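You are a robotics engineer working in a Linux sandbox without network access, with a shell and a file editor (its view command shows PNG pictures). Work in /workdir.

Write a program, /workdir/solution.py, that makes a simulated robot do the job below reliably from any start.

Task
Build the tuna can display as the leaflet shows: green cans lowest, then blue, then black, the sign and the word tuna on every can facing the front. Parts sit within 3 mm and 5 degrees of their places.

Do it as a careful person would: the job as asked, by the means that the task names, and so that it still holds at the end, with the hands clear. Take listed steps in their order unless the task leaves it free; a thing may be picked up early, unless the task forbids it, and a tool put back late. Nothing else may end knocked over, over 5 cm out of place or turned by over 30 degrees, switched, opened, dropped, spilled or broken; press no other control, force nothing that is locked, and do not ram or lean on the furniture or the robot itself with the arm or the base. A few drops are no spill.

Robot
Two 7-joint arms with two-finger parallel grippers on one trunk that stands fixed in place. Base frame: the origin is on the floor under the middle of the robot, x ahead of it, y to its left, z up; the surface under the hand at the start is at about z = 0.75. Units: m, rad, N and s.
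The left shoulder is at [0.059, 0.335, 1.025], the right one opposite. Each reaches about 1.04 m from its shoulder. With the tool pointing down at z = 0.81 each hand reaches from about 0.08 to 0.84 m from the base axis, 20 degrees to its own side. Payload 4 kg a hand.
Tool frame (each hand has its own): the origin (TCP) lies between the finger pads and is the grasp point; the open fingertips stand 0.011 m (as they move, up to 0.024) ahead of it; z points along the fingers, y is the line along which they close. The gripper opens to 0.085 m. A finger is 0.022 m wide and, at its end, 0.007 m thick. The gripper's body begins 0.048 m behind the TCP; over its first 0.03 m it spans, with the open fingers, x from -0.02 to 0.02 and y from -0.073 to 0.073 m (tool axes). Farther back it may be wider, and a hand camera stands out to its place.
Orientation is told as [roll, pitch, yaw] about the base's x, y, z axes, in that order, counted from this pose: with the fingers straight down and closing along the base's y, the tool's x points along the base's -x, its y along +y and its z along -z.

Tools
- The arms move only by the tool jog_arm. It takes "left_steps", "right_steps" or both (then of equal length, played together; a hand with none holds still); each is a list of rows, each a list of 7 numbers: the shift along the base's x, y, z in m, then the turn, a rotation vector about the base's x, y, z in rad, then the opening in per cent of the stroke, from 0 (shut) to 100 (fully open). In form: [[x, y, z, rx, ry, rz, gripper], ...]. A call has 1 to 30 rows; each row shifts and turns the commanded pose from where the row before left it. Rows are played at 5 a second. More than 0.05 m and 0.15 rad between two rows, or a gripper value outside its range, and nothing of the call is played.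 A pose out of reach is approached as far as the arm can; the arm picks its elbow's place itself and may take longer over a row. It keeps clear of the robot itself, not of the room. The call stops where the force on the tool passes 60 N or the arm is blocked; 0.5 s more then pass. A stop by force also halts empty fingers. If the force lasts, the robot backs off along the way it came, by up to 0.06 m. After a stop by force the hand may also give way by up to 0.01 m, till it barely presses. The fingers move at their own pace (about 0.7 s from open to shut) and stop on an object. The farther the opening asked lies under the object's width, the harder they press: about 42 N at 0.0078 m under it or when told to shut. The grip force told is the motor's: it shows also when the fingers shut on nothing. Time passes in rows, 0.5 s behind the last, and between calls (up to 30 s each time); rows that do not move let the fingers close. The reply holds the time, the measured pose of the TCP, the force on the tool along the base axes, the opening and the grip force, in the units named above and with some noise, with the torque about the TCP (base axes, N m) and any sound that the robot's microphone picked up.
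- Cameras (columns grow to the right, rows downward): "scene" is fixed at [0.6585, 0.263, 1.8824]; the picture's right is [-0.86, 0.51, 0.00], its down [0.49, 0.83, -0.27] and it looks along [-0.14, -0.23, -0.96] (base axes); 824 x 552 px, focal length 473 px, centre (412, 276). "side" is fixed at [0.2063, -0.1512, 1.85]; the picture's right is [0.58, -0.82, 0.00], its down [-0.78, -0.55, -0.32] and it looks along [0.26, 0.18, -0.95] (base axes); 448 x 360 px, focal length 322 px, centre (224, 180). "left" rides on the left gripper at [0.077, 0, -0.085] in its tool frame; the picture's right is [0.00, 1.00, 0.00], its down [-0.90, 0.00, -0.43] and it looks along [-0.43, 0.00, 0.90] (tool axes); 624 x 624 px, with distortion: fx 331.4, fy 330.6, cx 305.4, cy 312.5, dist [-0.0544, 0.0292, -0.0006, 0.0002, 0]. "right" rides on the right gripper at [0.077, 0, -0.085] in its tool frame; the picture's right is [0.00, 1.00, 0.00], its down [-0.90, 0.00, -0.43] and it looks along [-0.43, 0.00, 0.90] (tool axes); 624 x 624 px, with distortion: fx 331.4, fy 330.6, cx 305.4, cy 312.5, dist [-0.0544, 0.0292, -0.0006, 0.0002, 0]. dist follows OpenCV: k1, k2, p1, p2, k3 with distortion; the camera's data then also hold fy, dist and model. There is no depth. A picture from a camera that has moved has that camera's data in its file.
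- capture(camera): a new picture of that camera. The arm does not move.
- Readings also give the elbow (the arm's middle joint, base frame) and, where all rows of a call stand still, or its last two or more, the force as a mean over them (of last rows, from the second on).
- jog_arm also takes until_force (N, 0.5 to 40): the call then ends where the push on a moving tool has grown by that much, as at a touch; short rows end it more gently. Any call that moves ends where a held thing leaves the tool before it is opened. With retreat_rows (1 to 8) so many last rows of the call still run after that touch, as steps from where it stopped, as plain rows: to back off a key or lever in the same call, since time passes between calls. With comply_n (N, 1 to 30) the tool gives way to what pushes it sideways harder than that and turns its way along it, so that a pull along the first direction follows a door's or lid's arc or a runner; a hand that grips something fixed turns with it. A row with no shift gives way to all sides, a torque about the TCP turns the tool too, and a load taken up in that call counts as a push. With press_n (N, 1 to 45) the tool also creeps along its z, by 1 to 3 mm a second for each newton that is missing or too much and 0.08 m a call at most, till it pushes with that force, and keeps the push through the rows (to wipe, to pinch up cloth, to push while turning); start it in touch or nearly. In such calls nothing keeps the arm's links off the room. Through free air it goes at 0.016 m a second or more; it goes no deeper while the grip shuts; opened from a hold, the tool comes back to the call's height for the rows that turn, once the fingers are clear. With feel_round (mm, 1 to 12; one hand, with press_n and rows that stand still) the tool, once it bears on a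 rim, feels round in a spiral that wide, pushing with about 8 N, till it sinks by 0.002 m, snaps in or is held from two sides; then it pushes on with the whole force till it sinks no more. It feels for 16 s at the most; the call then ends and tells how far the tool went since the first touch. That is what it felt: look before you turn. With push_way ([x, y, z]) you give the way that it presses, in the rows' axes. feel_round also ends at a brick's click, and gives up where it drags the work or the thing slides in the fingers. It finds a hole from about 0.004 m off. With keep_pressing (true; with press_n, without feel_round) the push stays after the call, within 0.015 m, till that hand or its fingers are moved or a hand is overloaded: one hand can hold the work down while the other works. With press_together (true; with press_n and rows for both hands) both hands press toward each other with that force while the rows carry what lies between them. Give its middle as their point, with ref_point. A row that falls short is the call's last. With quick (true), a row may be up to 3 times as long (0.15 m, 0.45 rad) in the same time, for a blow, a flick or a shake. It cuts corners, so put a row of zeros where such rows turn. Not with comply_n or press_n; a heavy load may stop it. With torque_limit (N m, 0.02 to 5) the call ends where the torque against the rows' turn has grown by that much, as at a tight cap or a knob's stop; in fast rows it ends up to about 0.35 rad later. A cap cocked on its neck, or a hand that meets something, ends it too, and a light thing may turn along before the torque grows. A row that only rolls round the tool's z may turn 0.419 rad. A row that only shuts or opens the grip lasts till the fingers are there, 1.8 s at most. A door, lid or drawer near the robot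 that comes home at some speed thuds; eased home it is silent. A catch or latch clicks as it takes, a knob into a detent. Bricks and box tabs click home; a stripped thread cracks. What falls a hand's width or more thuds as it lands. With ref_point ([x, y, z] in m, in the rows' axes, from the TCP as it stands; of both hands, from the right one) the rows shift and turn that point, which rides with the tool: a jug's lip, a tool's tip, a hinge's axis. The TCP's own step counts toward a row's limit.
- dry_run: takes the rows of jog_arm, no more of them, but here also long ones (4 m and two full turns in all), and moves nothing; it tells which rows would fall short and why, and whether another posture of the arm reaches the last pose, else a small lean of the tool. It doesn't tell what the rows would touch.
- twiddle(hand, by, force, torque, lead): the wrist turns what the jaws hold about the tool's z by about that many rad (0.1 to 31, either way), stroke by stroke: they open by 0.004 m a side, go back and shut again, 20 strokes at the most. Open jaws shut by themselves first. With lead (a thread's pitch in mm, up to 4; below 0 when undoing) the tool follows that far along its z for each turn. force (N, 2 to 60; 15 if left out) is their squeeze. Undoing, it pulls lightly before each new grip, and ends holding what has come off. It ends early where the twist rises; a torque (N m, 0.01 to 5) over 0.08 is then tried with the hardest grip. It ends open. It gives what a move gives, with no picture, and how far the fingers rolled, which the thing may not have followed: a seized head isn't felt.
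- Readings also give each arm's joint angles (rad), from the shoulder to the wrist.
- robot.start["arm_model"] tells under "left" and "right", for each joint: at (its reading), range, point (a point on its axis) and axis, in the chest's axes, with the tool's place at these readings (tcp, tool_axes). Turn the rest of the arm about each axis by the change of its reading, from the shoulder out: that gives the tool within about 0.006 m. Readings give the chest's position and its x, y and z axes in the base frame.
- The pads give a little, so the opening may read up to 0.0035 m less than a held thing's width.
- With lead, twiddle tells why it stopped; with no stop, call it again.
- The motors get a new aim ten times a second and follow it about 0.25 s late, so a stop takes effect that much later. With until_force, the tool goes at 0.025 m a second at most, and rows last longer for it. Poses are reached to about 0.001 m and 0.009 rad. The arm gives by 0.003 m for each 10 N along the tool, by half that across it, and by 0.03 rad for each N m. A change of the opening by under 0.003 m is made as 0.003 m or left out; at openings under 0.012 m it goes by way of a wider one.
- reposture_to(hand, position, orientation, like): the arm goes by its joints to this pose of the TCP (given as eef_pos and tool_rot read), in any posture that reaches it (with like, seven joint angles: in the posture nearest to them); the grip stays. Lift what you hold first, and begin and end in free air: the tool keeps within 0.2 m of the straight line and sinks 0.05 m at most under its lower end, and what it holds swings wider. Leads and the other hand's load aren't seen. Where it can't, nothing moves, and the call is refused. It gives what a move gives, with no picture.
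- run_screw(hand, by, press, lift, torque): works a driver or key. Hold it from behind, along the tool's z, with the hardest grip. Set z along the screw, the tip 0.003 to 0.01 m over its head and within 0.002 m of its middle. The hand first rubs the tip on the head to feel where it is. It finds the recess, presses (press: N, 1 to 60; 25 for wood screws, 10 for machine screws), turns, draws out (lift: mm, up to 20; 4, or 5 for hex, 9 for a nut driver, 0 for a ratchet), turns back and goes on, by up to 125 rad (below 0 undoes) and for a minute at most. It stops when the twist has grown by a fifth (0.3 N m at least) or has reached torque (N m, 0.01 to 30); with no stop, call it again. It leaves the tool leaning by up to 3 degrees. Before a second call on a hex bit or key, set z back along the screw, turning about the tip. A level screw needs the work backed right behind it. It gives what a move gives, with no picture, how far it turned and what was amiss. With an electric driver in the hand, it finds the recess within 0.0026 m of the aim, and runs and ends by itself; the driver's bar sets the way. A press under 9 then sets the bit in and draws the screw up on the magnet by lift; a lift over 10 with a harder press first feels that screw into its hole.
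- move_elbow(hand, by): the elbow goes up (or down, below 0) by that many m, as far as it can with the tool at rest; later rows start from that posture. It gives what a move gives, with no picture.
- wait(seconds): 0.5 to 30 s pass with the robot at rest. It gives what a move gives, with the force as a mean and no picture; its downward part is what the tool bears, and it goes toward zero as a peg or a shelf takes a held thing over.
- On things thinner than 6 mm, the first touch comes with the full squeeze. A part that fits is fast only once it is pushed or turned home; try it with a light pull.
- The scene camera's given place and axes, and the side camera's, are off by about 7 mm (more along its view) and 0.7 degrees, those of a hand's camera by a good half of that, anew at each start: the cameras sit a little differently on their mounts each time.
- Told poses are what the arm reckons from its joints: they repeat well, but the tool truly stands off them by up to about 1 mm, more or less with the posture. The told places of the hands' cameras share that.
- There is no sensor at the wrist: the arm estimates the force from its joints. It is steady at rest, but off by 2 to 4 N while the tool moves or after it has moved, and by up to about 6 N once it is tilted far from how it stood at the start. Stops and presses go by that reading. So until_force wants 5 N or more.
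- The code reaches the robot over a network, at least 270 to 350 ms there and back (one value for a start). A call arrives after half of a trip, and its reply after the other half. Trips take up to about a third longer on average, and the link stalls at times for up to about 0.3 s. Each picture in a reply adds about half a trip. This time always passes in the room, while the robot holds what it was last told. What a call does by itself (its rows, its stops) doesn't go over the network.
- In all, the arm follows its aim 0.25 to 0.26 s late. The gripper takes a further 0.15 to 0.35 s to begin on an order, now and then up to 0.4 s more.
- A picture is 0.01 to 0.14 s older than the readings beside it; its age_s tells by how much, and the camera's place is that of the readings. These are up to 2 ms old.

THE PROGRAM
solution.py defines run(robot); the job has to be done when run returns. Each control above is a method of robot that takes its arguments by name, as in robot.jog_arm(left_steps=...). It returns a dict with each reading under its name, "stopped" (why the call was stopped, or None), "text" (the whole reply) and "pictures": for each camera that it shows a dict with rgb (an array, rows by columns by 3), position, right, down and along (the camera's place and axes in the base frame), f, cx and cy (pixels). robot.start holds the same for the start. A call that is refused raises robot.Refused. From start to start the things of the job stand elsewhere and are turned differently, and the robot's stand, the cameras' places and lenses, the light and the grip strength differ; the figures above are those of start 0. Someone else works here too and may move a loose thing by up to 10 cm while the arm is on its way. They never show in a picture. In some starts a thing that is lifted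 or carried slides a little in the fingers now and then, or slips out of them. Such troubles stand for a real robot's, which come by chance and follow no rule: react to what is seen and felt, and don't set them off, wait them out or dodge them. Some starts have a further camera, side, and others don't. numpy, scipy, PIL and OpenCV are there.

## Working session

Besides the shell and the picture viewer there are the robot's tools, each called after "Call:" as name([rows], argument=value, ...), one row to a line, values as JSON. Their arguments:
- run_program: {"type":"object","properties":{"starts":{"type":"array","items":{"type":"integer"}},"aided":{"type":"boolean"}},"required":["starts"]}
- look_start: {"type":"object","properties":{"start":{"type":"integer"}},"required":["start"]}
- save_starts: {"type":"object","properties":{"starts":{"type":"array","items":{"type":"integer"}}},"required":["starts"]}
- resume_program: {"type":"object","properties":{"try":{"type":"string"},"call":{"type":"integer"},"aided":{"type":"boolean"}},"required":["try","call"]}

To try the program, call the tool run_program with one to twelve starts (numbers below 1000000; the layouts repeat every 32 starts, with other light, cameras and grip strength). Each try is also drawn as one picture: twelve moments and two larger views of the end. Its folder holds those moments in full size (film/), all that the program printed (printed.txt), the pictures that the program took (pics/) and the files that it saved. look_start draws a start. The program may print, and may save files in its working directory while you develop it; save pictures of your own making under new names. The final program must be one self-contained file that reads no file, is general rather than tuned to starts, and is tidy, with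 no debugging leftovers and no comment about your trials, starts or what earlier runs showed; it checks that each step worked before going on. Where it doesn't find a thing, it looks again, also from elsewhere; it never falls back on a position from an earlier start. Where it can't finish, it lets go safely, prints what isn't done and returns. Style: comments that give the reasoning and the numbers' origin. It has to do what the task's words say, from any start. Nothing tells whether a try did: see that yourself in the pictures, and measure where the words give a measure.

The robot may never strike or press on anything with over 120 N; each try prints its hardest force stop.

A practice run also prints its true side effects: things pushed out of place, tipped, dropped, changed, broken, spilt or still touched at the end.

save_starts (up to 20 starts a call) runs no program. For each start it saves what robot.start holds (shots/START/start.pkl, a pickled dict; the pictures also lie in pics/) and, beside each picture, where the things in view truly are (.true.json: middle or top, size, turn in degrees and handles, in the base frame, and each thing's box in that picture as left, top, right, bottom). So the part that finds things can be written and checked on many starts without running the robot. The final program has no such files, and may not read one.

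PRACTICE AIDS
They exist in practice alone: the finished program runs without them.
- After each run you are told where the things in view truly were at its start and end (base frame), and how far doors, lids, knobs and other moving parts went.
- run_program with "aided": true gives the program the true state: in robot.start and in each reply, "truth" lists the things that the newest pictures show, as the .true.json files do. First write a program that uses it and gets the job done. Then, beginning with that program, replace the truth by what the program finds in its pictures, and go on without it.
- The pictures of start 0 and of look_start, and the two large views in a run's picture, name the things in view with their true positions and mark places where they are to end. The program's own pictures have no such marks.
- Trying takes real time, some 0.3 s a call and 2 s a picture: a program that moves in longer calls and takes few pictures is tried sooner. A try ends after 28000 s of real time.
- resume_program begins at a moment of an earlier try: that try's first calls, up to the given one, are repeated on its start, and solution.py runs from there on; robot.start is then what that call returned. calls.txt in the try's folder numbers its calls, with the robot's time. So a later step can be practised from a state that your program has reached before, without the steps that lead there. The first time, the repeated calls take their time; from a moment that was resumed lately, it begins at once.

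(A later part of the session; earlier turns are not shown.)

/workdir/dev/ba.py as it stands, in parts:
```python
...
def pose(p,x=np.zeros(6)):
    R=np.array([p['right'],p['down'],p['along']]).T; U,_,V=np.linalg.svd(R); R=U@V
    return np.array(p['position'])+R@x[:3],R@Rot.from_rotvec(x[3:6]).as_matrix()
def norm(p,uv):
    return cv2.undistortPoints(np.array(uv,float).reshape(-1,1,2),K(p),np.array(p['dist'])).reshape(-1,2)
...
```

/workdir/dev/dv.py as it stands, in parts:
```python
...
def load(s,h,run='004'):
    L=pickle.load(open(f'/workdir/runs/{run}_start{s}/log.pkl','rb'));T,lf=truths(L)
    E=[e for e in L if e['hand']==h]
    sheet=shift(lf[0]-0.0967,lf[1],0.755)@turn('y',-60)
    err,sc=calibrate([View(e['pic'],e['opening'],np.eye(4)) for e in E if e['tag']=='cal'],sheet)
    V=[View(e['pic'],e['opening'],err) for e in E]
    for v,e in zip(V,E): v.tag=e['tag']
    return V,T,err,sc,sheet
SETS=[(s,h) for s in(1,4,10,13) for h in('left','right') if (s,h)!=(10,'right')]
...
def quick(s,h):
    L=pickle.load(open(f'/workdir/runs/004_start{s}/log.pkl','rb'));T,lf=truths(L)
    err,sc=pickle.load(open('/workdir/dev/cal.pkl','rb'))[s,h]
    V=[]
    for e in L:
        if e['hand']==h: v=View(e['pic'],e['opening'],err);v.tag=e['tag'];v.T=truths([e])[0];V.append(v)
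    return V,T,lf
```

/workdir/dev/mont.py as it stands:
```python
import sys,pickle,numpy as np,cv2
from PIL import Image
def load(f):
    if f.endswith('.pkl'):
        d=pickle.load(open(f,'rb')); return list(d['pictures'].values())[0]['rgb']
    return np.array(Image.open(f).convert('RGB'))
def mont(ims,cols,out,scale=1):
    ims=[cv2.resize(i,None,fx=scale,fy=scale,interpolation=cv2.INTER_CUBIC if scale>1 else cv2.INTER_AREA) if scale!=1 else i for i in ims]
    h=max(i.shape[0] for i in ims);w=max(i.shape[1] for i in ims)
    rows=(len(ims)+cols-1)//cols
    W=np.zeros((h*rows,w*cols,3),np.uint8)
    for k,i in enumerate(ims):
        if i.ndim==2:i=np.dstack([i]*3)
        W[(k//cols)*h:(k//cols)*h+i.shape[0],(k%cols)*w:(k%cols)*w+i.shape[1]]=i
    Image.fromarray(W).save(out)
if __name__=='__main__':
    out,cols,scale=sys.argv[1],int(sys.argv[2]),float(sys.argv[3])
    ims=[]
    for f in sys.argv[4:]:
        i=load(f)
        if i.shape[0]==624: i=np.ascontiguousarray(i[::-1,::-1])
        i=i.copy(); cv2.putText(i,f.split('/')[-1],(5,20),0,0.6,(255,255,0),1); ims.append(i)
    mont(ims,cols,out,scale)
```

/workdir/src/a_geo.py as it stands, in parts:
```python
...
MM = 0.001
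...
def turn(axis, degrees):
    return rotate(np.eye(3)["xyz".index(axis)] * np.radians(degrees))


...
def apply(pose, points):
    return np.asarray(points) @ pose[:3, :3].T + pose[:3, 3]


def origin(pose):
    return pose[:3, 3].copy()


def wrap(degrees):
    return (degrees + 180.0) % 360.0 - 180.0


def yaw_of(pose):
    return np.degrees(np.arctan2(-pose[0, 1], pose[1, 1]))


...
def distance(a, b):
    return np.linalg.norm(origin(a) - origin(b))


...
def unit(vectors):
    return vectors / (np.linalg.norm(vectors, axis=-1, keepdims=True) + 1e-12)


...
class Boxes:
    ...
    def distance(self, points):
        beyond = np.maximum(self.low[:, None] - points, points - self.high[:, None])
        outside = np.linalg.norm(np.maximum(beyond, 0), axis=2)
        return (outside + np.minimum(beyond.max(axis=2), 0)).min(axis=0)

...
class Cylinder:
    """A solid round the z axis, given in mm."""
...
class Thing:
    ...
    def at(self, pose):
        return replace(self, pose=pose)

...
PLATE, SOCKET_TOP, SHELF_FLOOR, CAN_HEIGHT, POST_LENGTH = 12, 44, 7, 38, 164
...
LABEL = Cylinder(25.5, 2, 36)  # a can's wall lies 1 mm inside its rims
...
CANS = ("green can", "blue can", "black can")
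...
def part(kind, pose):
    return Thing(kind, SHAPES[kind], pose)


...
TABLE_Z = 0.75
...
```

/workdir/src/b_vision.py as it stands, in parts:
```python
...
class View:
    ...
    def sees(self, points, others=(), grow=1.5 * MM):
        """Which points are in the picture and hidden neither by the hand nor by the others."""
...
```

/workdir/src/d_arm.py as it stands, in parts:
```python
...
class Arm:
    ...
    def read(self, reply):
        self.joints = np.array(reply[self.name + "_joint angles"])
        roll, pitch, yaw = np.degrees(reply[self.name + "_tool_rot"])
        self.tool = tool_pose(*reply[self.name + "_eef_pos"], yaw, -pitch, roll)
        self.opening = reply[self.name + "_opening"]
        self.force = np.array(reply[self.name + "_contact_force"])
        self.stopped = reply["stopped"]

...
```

View /workdir/dev/m.png

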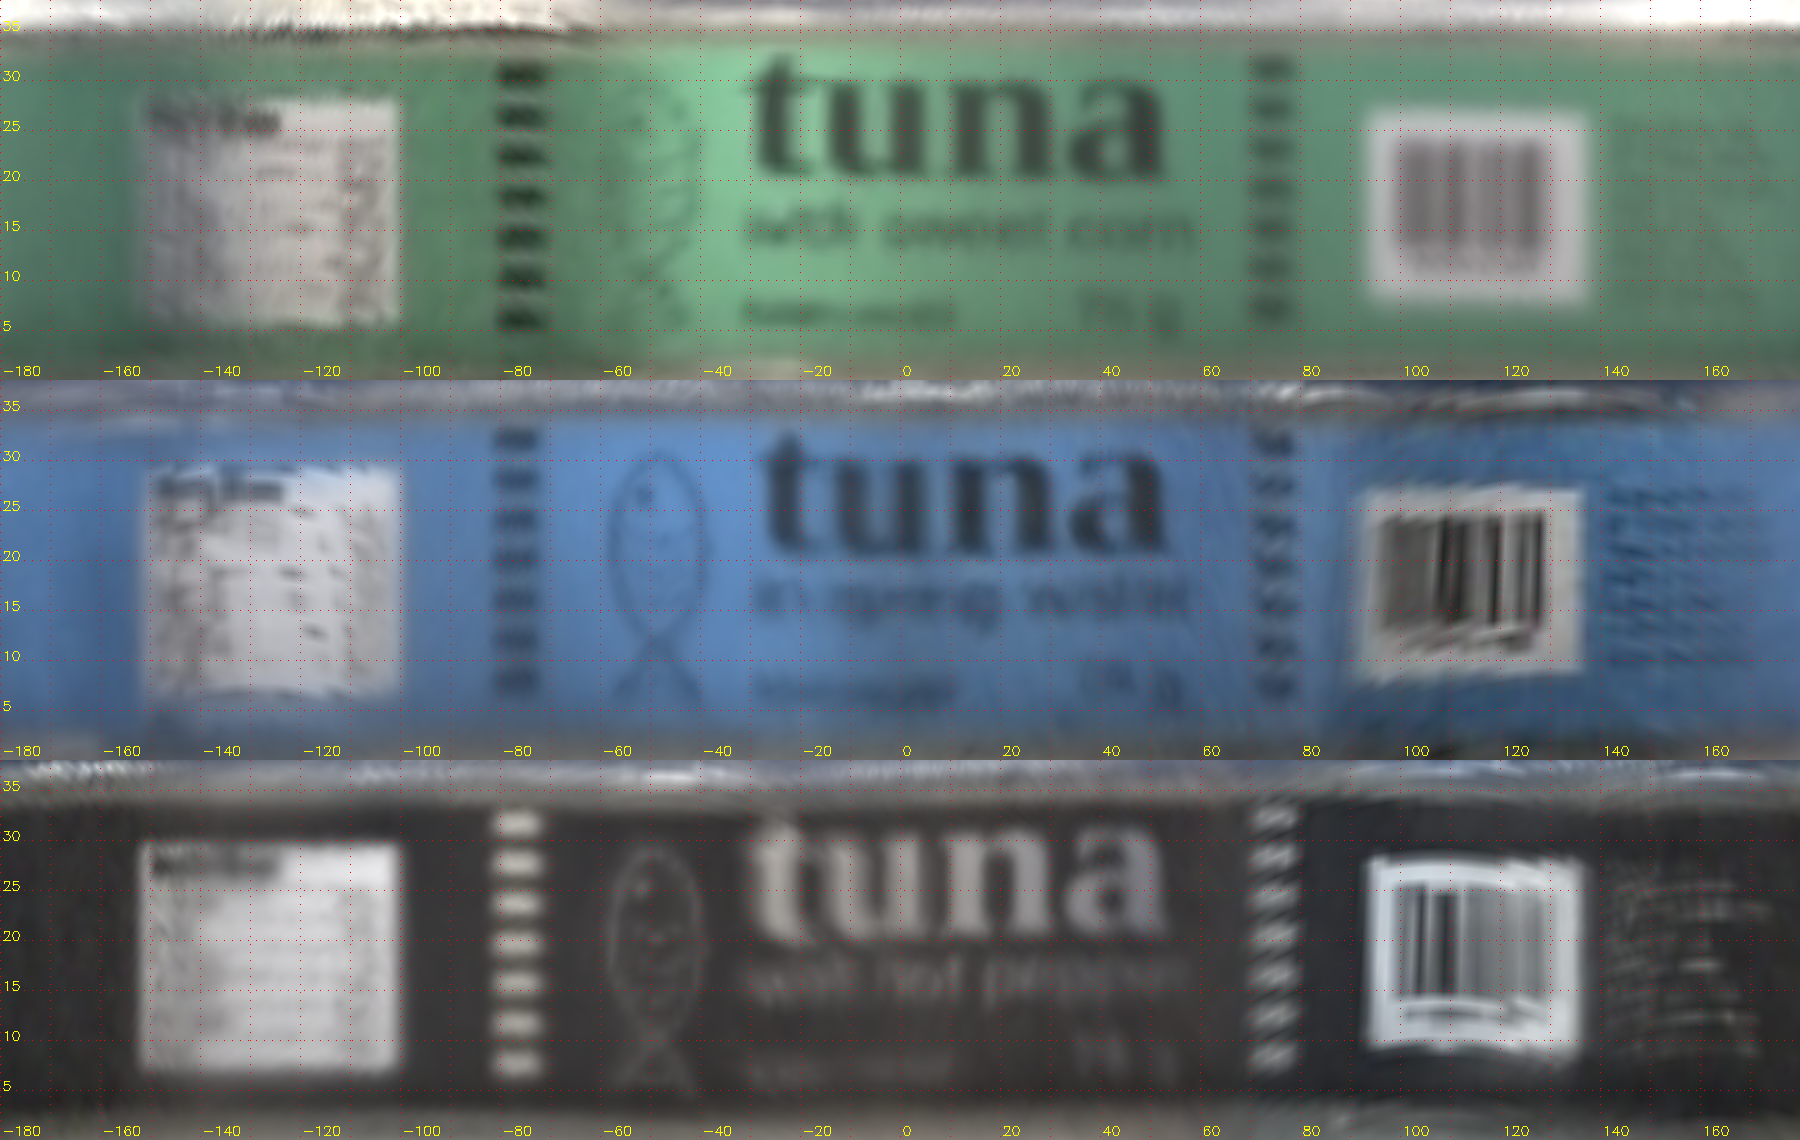

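```bash
cd /workdir && cat >> src/c_find.py <<'E'
# The print is the same on all cans: from and to in degrees from the middle of the front (the
# fish and the word tuna, between two dashed lines), bottom and top in mm, and how dense it is.
WHITE_PRINT = [(-152, -99, 7, 30, 0.9),                              # table of nutrients
               (93, 137, 9, 28, 1.0), (98, 130, 14, 25, -0.6)]       # bar code
INK_PRINT = [(-81, -72, 5, 33, 0.5), (71, 80, 5, 33, 0.5),           # dashed lines
             (-58, -56, 15, 27, 0.4), (-41, -39, 15, 27, 0.4),       # fish
             (-27, -21, 21, 33, 1.0),                                # t
             (-13, -7, 21, 31, 1.0), (-2, 4, 21, 31, 1.0),           # u
             (11, 17, 21, 31, 1.0), (23, 29, 21, 31, 1.0),           # n
             (35, 46, 21, 31, 0.5), (46, 52, 21, 31, 1.0),           # a
             (-30, 58, 14, 18, 0.3)]                                 # flavour
# Colours as the logarithms of green and of blue over red.
TINTS = {"green can": (0.38, 0.15), "blue can": (0.38, 0.72), "black can": (0.0, 0.03)}


def tint(colours):
    red, green, blue = np.log(colours + 3).T
    return np.median(green - red), np.median(blue - red)


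@functools.lru_cache(maxsize=None)
def label_print(kind):
    """The label's brightness, by mm and degree. The ink is light on black and else dark."""
    sheet = np.zeros((CAN_HEIGHT, 360))
    for patches, sign in ((WHITE_PRINT, 1), (INK_PRINT, 0.8 if kind == "black can" else -0.6)):
        for left, right, bottom, top, density in patches:
            sheet[bottom:top, 180 + left:180 + right] += sign * density
    return sheet


def label_edges(sheet):
    """The steps along the label: unlike its brightness, they don't change with gloss and shade."""
    return ndimage.gaussian_filter(sheet, (1, 2), order=(0, 1), mode=("nearest", "wrap"))[5:32]


def read_label(can, views, others=()):
    """Unrolls the can's wall. Gives the can with its true colour and turn, and how well the
    print matches, as a correlation."""
    wall = LABEL.wall(np.radians(np.arange(0.5, 360)), np.arange(0.5, CAN_HEIGHT)[:, None] * MM)
    points, normals = apply(can.pose, wall), unit(wall * [1, 1, 0]) @ can.pose[:3, :3].T
    unrolled = []
    for view in views:
        facing = (unit(view.eye - points) * normals).sum(axis=2)
        seen = ndimage.minimum_filter(view.sees(points, others), (3, 9), mode=("nearest", "wrap"))
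        sharpness = seen * np.maximum(facing - 0.2, 0) / distance(view.pose, can.pose)
        unrolled.append((view.colours(points), sharpness[5:32] ** 2))
    weight = sum(w for _, w in unrolled) + 1e-9
    if weight.max() < 0.1:
        return can, 0.0
    colours = sum(rgb[5:32] * w[..., None] for rgb, w in unrolled) / weight[..., None]
    seen_tint = tint(colours[weight > 0.05 * weight.max()])
    read_label.tint = seen_tint  # DEV
    kind = min(TINTS, key=lambda name: np.linalg.norm(np.subtract(TINTS[name], seen_tint)))
    edges = sum(label_edges(np.log(rgb[..., 0] + 20)) * w for rgb, w in unrolled) / weight
    model, weight = label_edges(label_print(kind)), np.sqrt(weight)

    def slide(a, b):
        return fft.irfft((fft.rfft(a) * fft.rfft(b).conj()).sum(axis=0))

    match = slide(weight * edges, model) / np.sqrt(slide(weight, model ** 2 + 1e-5)
                                                   * (weight * edges ** 2).sum())
    read_label.second = np.roll(match,-match.argmax())[7:-7].max()  # DEV
    return part(kind, can.pose @ turn("z", match.argmax())), match.max()


E
cd dev; cat > t.py <<'E'
from dv import *
DATA=pickle.load(open('cans.pkl','rb'));R=[]
for s,h in SETS:
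    V,T,lf=quick(s,h)
    for s_,h_,i,k,P in DATA:
        if (s_,h_)!=(s,h): continue
        v=V[i];oth=[o for o in v.T if distance(o.pose,P)>0.01]
        t0=time.time();c,m=read_label(part(k,P@turn('z',77)),[v],oth);dt=time.time()-t0
        if m==0: continue
        e=wrap(yaw_of(c.pose)-yaw_of(P));d=v.eye-origin(P)-[0,0,.02]
        R.append((CANS.index(k),c.kind==k,e,m,read_label.second,*read_label.tint,np.linalg.norm(d),np.degrees(np.arcsin(unit(d)[2]))))
R=np.array(R);print(dt,len(R))
bad=(R[:,1]==0)|(abs(R[:,2])>3.5);print(R[bad]);G=R[~bad]
print(G[:,2].mean(),G[:,2].std(),np.percentile(G[:,3],[0,5,25,50]),np.percentile(G[:,3]-G[:,4],[0,5,25,50]))
for k in range(3): print(k,np.percentile(R[R[:,0]==k][:,5:7],[0,5,50,95,100],axis=0).T)
E
python3 t.py
```

```text
0.08228087425231934 180
[[   0.      0.     -7.      0.57    0.56    0.16    0.03    0.28   65.67]
 [   0.      0.      1.      0.72    0.41    0.19    0.03    0.34   53.36]
 [   1.      0.      1.      0.71    0.64    0.19    0.39    0.35   50.28]
 [   0.      0.     -5.      0.74    0.73    0.15   -0.01    0.34   66.17]
 [   0.      0.      0.      0.47    0.44    0.07   -0.05    0.33   60.74]
 [   0.      0.     10.      0.56    0.52    0.2     0.03    0.29   62.72]
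 [   0.      0.     -1.      0.82    0.6     0.19    0.04    0.2    61.54]
 [   0.      0.     41.      0.5     0.46    0.18    0.04    0.2    61.13]
 [   1.      0.     -2.      0.78    0.46    0.22    0.41    0.28   65.26]
 [   1.      0.      2.      0.59    0.35    0.14    0.34    0.33   59.86]
 [   1.      0.      0.      0.83    0.64    0.21    0.4     0.19   60.84]
 [   1.      0.     -1.      0.89    0.75    0.23    0.43    0.19   61.3 ]
 [   1.      0.     -2.      0.67    0.46    0.17    0.39    0.2    56.88]
 [   1.      0.      1.      0.67    0.52    0.2     0.39    0.21   55.13]
 [   0.      0.   -117.      0.58    0.57    0.2     0.03    0.34   37.99]
 [   0.      0.      0.      0.68    0.5     0.18    0.04    0.31   42.54]
 [   0.      0.      4.      0.71    0.64    0.14   -0.01    0.33   66.22]
 [   0.      0.      5.      0.74    0.63    0.18    0.04    0.19   61.34]
 [   0.      0.      0.      0.71    0.48    0.08   -0.      0.19   61.14]
 [   0.      0.     18.      0.52    0.5     0.15    0.01    0.19   61.35]
 [   0.      1.     21.      0.71    0.69    0.27    0.12    0.22   49.17]
 [   0.      0.     -1.      0.81    0.61    0.17    0.02    0.22   51.3 ]
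 [   0.      0.   -117.      0.46    0.38    0.16    0.03    0.19   60.84]
 [   0.      0.     -1.      0.74    0.49    0.2     0.05    0.35   50.65]
 [   1.      0.     -2.      0.72    0.48    0.03    0.11    0.34   65.7 ]
 [   1.      0.     -2.      0.69    0.69    0.14    0.34    0.2    62.47]
 [   2.      1.     -4.      0.71    0.37   -0.06   -0.08    0.26   43.3 ]
 [   1.      0.    123.      0.71    0.65    0.12    0.29    0.2    62.41]
 [   1.      0.     -1.      0.66    0.43    0.19    0.42    0.25   43.81]
 [   1.      0.     17.      0.46    0.46    0.1     0.29    0.2    63.18]
 [   1.      0.     -2.      0.89    0.73    0.16    0.38    0.2    62.53]
 [   1.      0.      0.      0.83    0.6     0.13    0.31    0.22   54.14]
 [   1.      0.      1.      0.81    0.5     0.08    0.21    0.2    58.38]
 [   0.      0.      0.      0.67    0.38    0.2     0.02    0.31   45.88]
 [   1.      0.     -1.      0.79    0.56    0.21    0.4     0.36   50.28]
 [   0.      0.     -1.      0.56    0.46    0.14   -0.01    0.26   51.95]
 [   0.      0.   -163.      0.54    0.36    0.2    -0.01    0.32   66.99]
 [   0.      0.   -115.      0.55    0.51    0.12   -0.04    0.21   60.61]
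 [   0.      0.   -114.      0.55    0.45    0.16   -0.02    0.22   53.64]
 [   0.      0.     17.      0.58    0.54    0.21    0.02    0.21   60.27]
 [   0.      0.      0.      0.75    0.58    0.2     0.      0.22   54.15]
 [   0.      0.     17.      0.54    0.52    0.2     0.02    0.2    60.18]
 [   0.      0.     -7.      0.6     0.6     0.17    0.06    0.33   67.07]
 [   0.      0.   -115.      0.6     0.52    0.17    0.09    0.19   59.78]
 [   0.      0.    -35.      0.53    0.49    0.14    0.06    0.19   60.34]
 [   0.      0.     -1.      0.77    0.56    0.15    0.05    0.19   61.64]
 [   0.      1.     -4.      0.77    0.43    0.27    0.18    0.33   53.39]
 [   1.      0.      0.      0.68    0.48    0.1     0.2     0.33   67.84]
 [   1.      0.     -2.      0.64    0.39    0.12    0.24    0.2    61.4 ]]
-0.3053435111783466 1.2411096343852626 [0.58 0.62 0.71 0.76] [0.01 0.05 0.13 0.23]
0 [[ 0.07  0.14  0.24  0.33  0.34]
 [-0.05 -0.01  0.07  0.18  0.2 ]]
1 [[0.03 0.1  0.23 0.34 0.38]
 [0.11 0.21 0.46 0.64 0.7 ]]
2 [[-0.08 -0.06 -0.01  0.05  0.07]
 [-0.12 -0.09 -0.04  0.09  0.13]]
```

```bash
cd /workdir && python3 - <<'E'
s=open('src/c_find.py').read()
a=s.index("# Colours as the logarithms");b=s.index("@functools.lru_cache(maxsize=None)\ndef label_print")
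s=s[:a]+"\n\n"+s[b:]
a=s.index("def read_label")
s=s[:a]+'''def read_label(can, views, others=()):
    """Unrolls the can's wall. Gives the can with its true turn, and how well the print
    matches, as a correlation."""
    wall = LABEL.wall(np.radians(np.arange(0.5, 360)), np.arange(0.5, CAN_HEIGHT)[:, None] * MM)
    points, normals = apply(can.pose, wall), unit(wall * [1, 1, 0]) @ can.pose[:3, :3].T
    edges, weight = 0, 1e-9
    for view in views:
        facing = (unit(view.eye - points) * normals).sum(axis=2)
        seen = view.sees(points[:, ::4], others).repeat(4, axis=1)
        seen = ndimage.minimum_filter(seen, (3, 9), mode=("nearest", "wrap"))
        sharpness = (seen * np.maximum(facing - 0.2, 0) / distance(view.pose, can.pose))[5:32] ** 2
        red = view.colours(points)[..., 0]  # green and blue differ most from white in red
        edges, weight = edges + label_edges(np.log(red + 20)) * sharpness, weight + sharpness
    if weight.max() < 0.1:
        return can, 0.0
    edges, model, weight = edges / weight, label_edges(label_print(can.kind)), np.sqrt(weight)

    def slide(a, b):
        return fft.irfft((fft.rfft(a) * fft.rfft(b).conj()).sum(axis=0))

    match = slide(weight * edges, model) / np.sqrt(slide(weight, model ** 2 + 1e-4)
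                                                   * (weight * edges ** 2).sum())
    read_label.second = np.roll(match,-match.argmax())[7:-7].max()  # DEV
    return can.at(can.pose @ turn("z", match.argmax())), match.max()


def tint(thing, views, others, points, normals):
    """How much greener, bluer and brighter than the table round it these points of a thing
    are, as logarithms. Views from the side count less: gloss washes the colours out there."""
    points, normals = apply(thing.pose, points), normals @ thing.pose[:3, :3].T
    ring = Cylinder(60, 0, 0).wall(np.arange(0, 6.3, 0.1), TABLE_Z) + [*points.mean(axis=0)[:2], 0]
    total, weight = np.zeros(3), 1e-9
    for view in views:
        facing = (unit(view.eye - points) * normals).sum(axis=1) * view.sees(points, others)
        seen, bare = facing > max(0.2, 0.6 * facing.max()), view.sees(ring, [thing, *others])
        if seen.sum() > 10 and bare.sum() > 10:
            table = np.log(view.colours(ring[bare]) + 10)
            table = np.median(table[table[:, 0] >= np.median(table[:, 0])], axis=0)  # not the wall
            red, green, blue = (np.log(view.colours(points[seen]) + 10) - table).mean(axis=0)
            share = (facing[seen] ** 6).sum() / distance(view.pose, thing.pose) ** 2
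            total += share * np.array([green - (red + blue) / 2, blue - red, green])
            weight += share
    return total / weight


'''
open('src/c_find.py','w').write(s)
E
cd dev; cat > t.py <<'E'
from dv import *
DATA=pickle.load(open('cans.pkl','rb'));R=[]
wall=LABEL.wall(np.arange(0,6.28,0.1),np.arange(5,32,3)[:,None]*MM).reshape(-1,3)
for s,h in SETS:
    V,T,lf=quick(s,h)
    for s_,h_,i,k,P in DATA:
        if (s_,h_)!=(s,h): continue
        v=V[i];oth=[o for o in v.T if distance(o.pose,P)>0.01]
        t0=time.time();c,m=read_label(part(k,P@turn('z',77)),[v],oth);dt=time.time()-t0
        if m==0: continue
        e=wrap(yaw_of(c.pose)-yaw_of(P));d=v.eye-origin(P)-[0,0,.02]
        R.append((CANS.index(k),e,m,read_label.second,*tint(c,[v],oth,wall,unit(wall*[1,1,0])),np.linalg.norm(d),np.degrees(np.arcsin(unit(d)[2]))))
    for t in T:
        if t.kind in CANS: continue
        VV=[v for v in V if v.tag in('room','survey')]
        if (t.pose[1,3]>lf[1])!=(h=='left') and t.kind!='base': continue
        g=lambda x,y,z:np.stack(np.meshgrid(x,y,z),-1).reshape(-1,3)*MM
        F={'post':[(g([-6],range(-10,11,5),range(-70,71,10)),[-1,0,0])],'sign':[(g([sg*12],range(-60,61,10),range(5,46,5)),[sg,0,0]) for sg in(-1,1)]}.get(t.kind,[(g(range(-70,-30,5),range(-50,51,10),[10]),[0,0,1])])
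        print(s,t.kind,*[tint(t,[v],[o for o in v.T if o.kind!=t.kind],p,np.array(n)) for p,n in F for v in VV])
R=np.array(R);print(dt,len(R))
bad=(abs(R[:,1])>3.5);print(R[bad]);G=R[~bad]
print(G[:,1].mean(),G[:,1].std(),np.percentile(G[:,2],[0,5,25,50]),np.percentile(G[:,2]-G[:,3],[0,5,25,50]))
for e in (90,52):
  for k in range(3): print(k,*np.percentile(R[(R[:,0]==k)&(R[:,-1]<e)][:,4:7],[0,5,50,95,100],axis=0).T)
E
python3 t.py
```

```text
1 base [-0.    0.71 -0.86] [0. 0. 0.] [0. 0. 0.] [0. 0. 0.]
1 long shelf [-0.02  0.07  0.32] [-0.01  0.06  0.33] [-0.    0.07  0.34] [-0.02  0.08  0.31]
1 base [-0.02  0.6  -0.8 ] [0. 0. 0.] [0. 0. 0.] [0. 0. 0.]
1 post [-0.08 -0.39 -0.94] [-0.11 -0.36 -1.01] [-0.09 -0.35 -1.  ] [-0.1  -0.3  -0.99]
1 short shelf [-0.01  0.05  0.34] [0.   0.06 0.37] [-0.    0.06  0.32] [-0.01  0.08  0.27]
1 sign [ 0.01 -0.03 -0.05] [ 0.01 -0.04 -0.06] [ 0.03 -0.04 -0.05] [ 0.02 -0.03 -0.05] [0. 0. 0.] [0. 0. 0.] [0. 0. 0.] [0. 0. 0.]
4 base [0. 0. 0.] [0. 0. 0.] [0. 0. 0.] [0. 0. 0.]
4 long shelf [0.   0.1  0.33] [0.01 0.12 0.32] [0.02 0.13 0.31] [0.01 0.09 0.36]
4 base [-0.02  0.63 -0.82] [0. 0. 0.] [0. 0. 0.] [0. 0. 0.]
4 post [-0.08 -0.42 -0.92] [-0.09 -0.35 -0.84] [-0.09 -0.34 -0.89] [-0.09 -0.33 -0.94]
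4 short shelf [-0.01  0.06  0.28] [-0.    0.06  0.37] [-0.    0.06  0.27] [-0.    0.06  0.23]
4 sign [0. 0. 0.] [0. 0. 0.] [0. 0. 0.] [0. 0. 0.] [-0.03  0.5  -0.89] [-0.02  0.49 -0.92] [-0.02  0.51 -0.95] [-0.02  0.5  -0.91]
10 base [0. 0. 0.] [0. 0. 0.] [0. 0. 0.] [0. 0. 0.]
10 long shelf [-0.01  0.09  0.32] [-0.02  0.07  0.37] [-0.01  0.06  0.33] [-0.01  0.07  0.4 ]
13 base [ 0.01  0.76 -0.91] [0. 0. 0.] [0. 0. 0.] [0. 0. 0.]
13 long shelf [-0.01  0.05  0.26] [-0.01  0.06  0.29] [-0.01  0.07  0.27] [-0.01  0.06  0.31]
13 base [-0.01  0.67 -0.84] [0. 0. 0.] [0. 0. 0.] [0. 0. 0.]
13 post [-0.09 -0.38 -0.92] [-0.09 -0.41 -0.95] [-0.09 -0.37 -0.91] [-0.11 -0.31 -0.96]
13 short shelf [-0.01  0.05  0.35] [-0.01  0.07  0.41] [-0.01  0.04  0.34] [-0.01  0.06  0.31]
13 sign [ 0.02 -0.04  0.1 ] [ 0.01 -0.03  0.09] [ 0.01 -0.03  0.1 ] [ 0.01 -0.05  0.1 ] [0. 0. 0.] [0. 0. 0.] [0. 0. 0.] [0. 0. 0.]
0.02526068687438965 180
[[ 0.   21.    0.69  0.67  0.19  0.21 -0.53  0.22 49.17]
 [ 2.   -4.    0.7   0.37 -0.01  0.03 -0.86  0.26 43.3 ]
 [ 0.   -4.    0.75  0.42  0.09  0.13 -0.49  0.33 53.39]]
-0.3220338977524063 1.236552679440008 [0.53 0.59 0.67 0.73] [0.   0.04 0.11 0.2 ]
0 [0.07 0.08 0.15 0.22 0.25] [0.07 0.1  0.17 0.23 0.24] [-0.79 -0.68 -0.48 -0.23 -0.15]
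1 [-0.04 -0.04 -0.01  0.01  0.02] [0.18 0.2  0.41 0.54 0.56] [-0.79 -0.65 -0.39 -0.06  0.04]
2 [-0.03 -0.02 -0.01 -0.01  0.  ] [-0.    0.01  0.03  0.06  0.08] [-0.94 -0.87 -0.62 -0.29 -0.12]
0 [0.08 0.11 0.16 0.22 0.25] [0.14 0.15 0.2  0.23 0.24] [-0.79 -0.7  -0.53 -0.38 -0.34]
1 [-0.01 -0.01  0.    0.02  0.02] [0.3  0.34 0.52 0.55 0.56] [-0.62 -0.62 -0.42 -0.23 -0.21]
2 [-0.03 -0.02 -0.01 -0.01 -0.01] [0.01 0.01 0.03 0.06 0.07] [-0.94 -0.89 -0.65 -0.44 -0.44]
```

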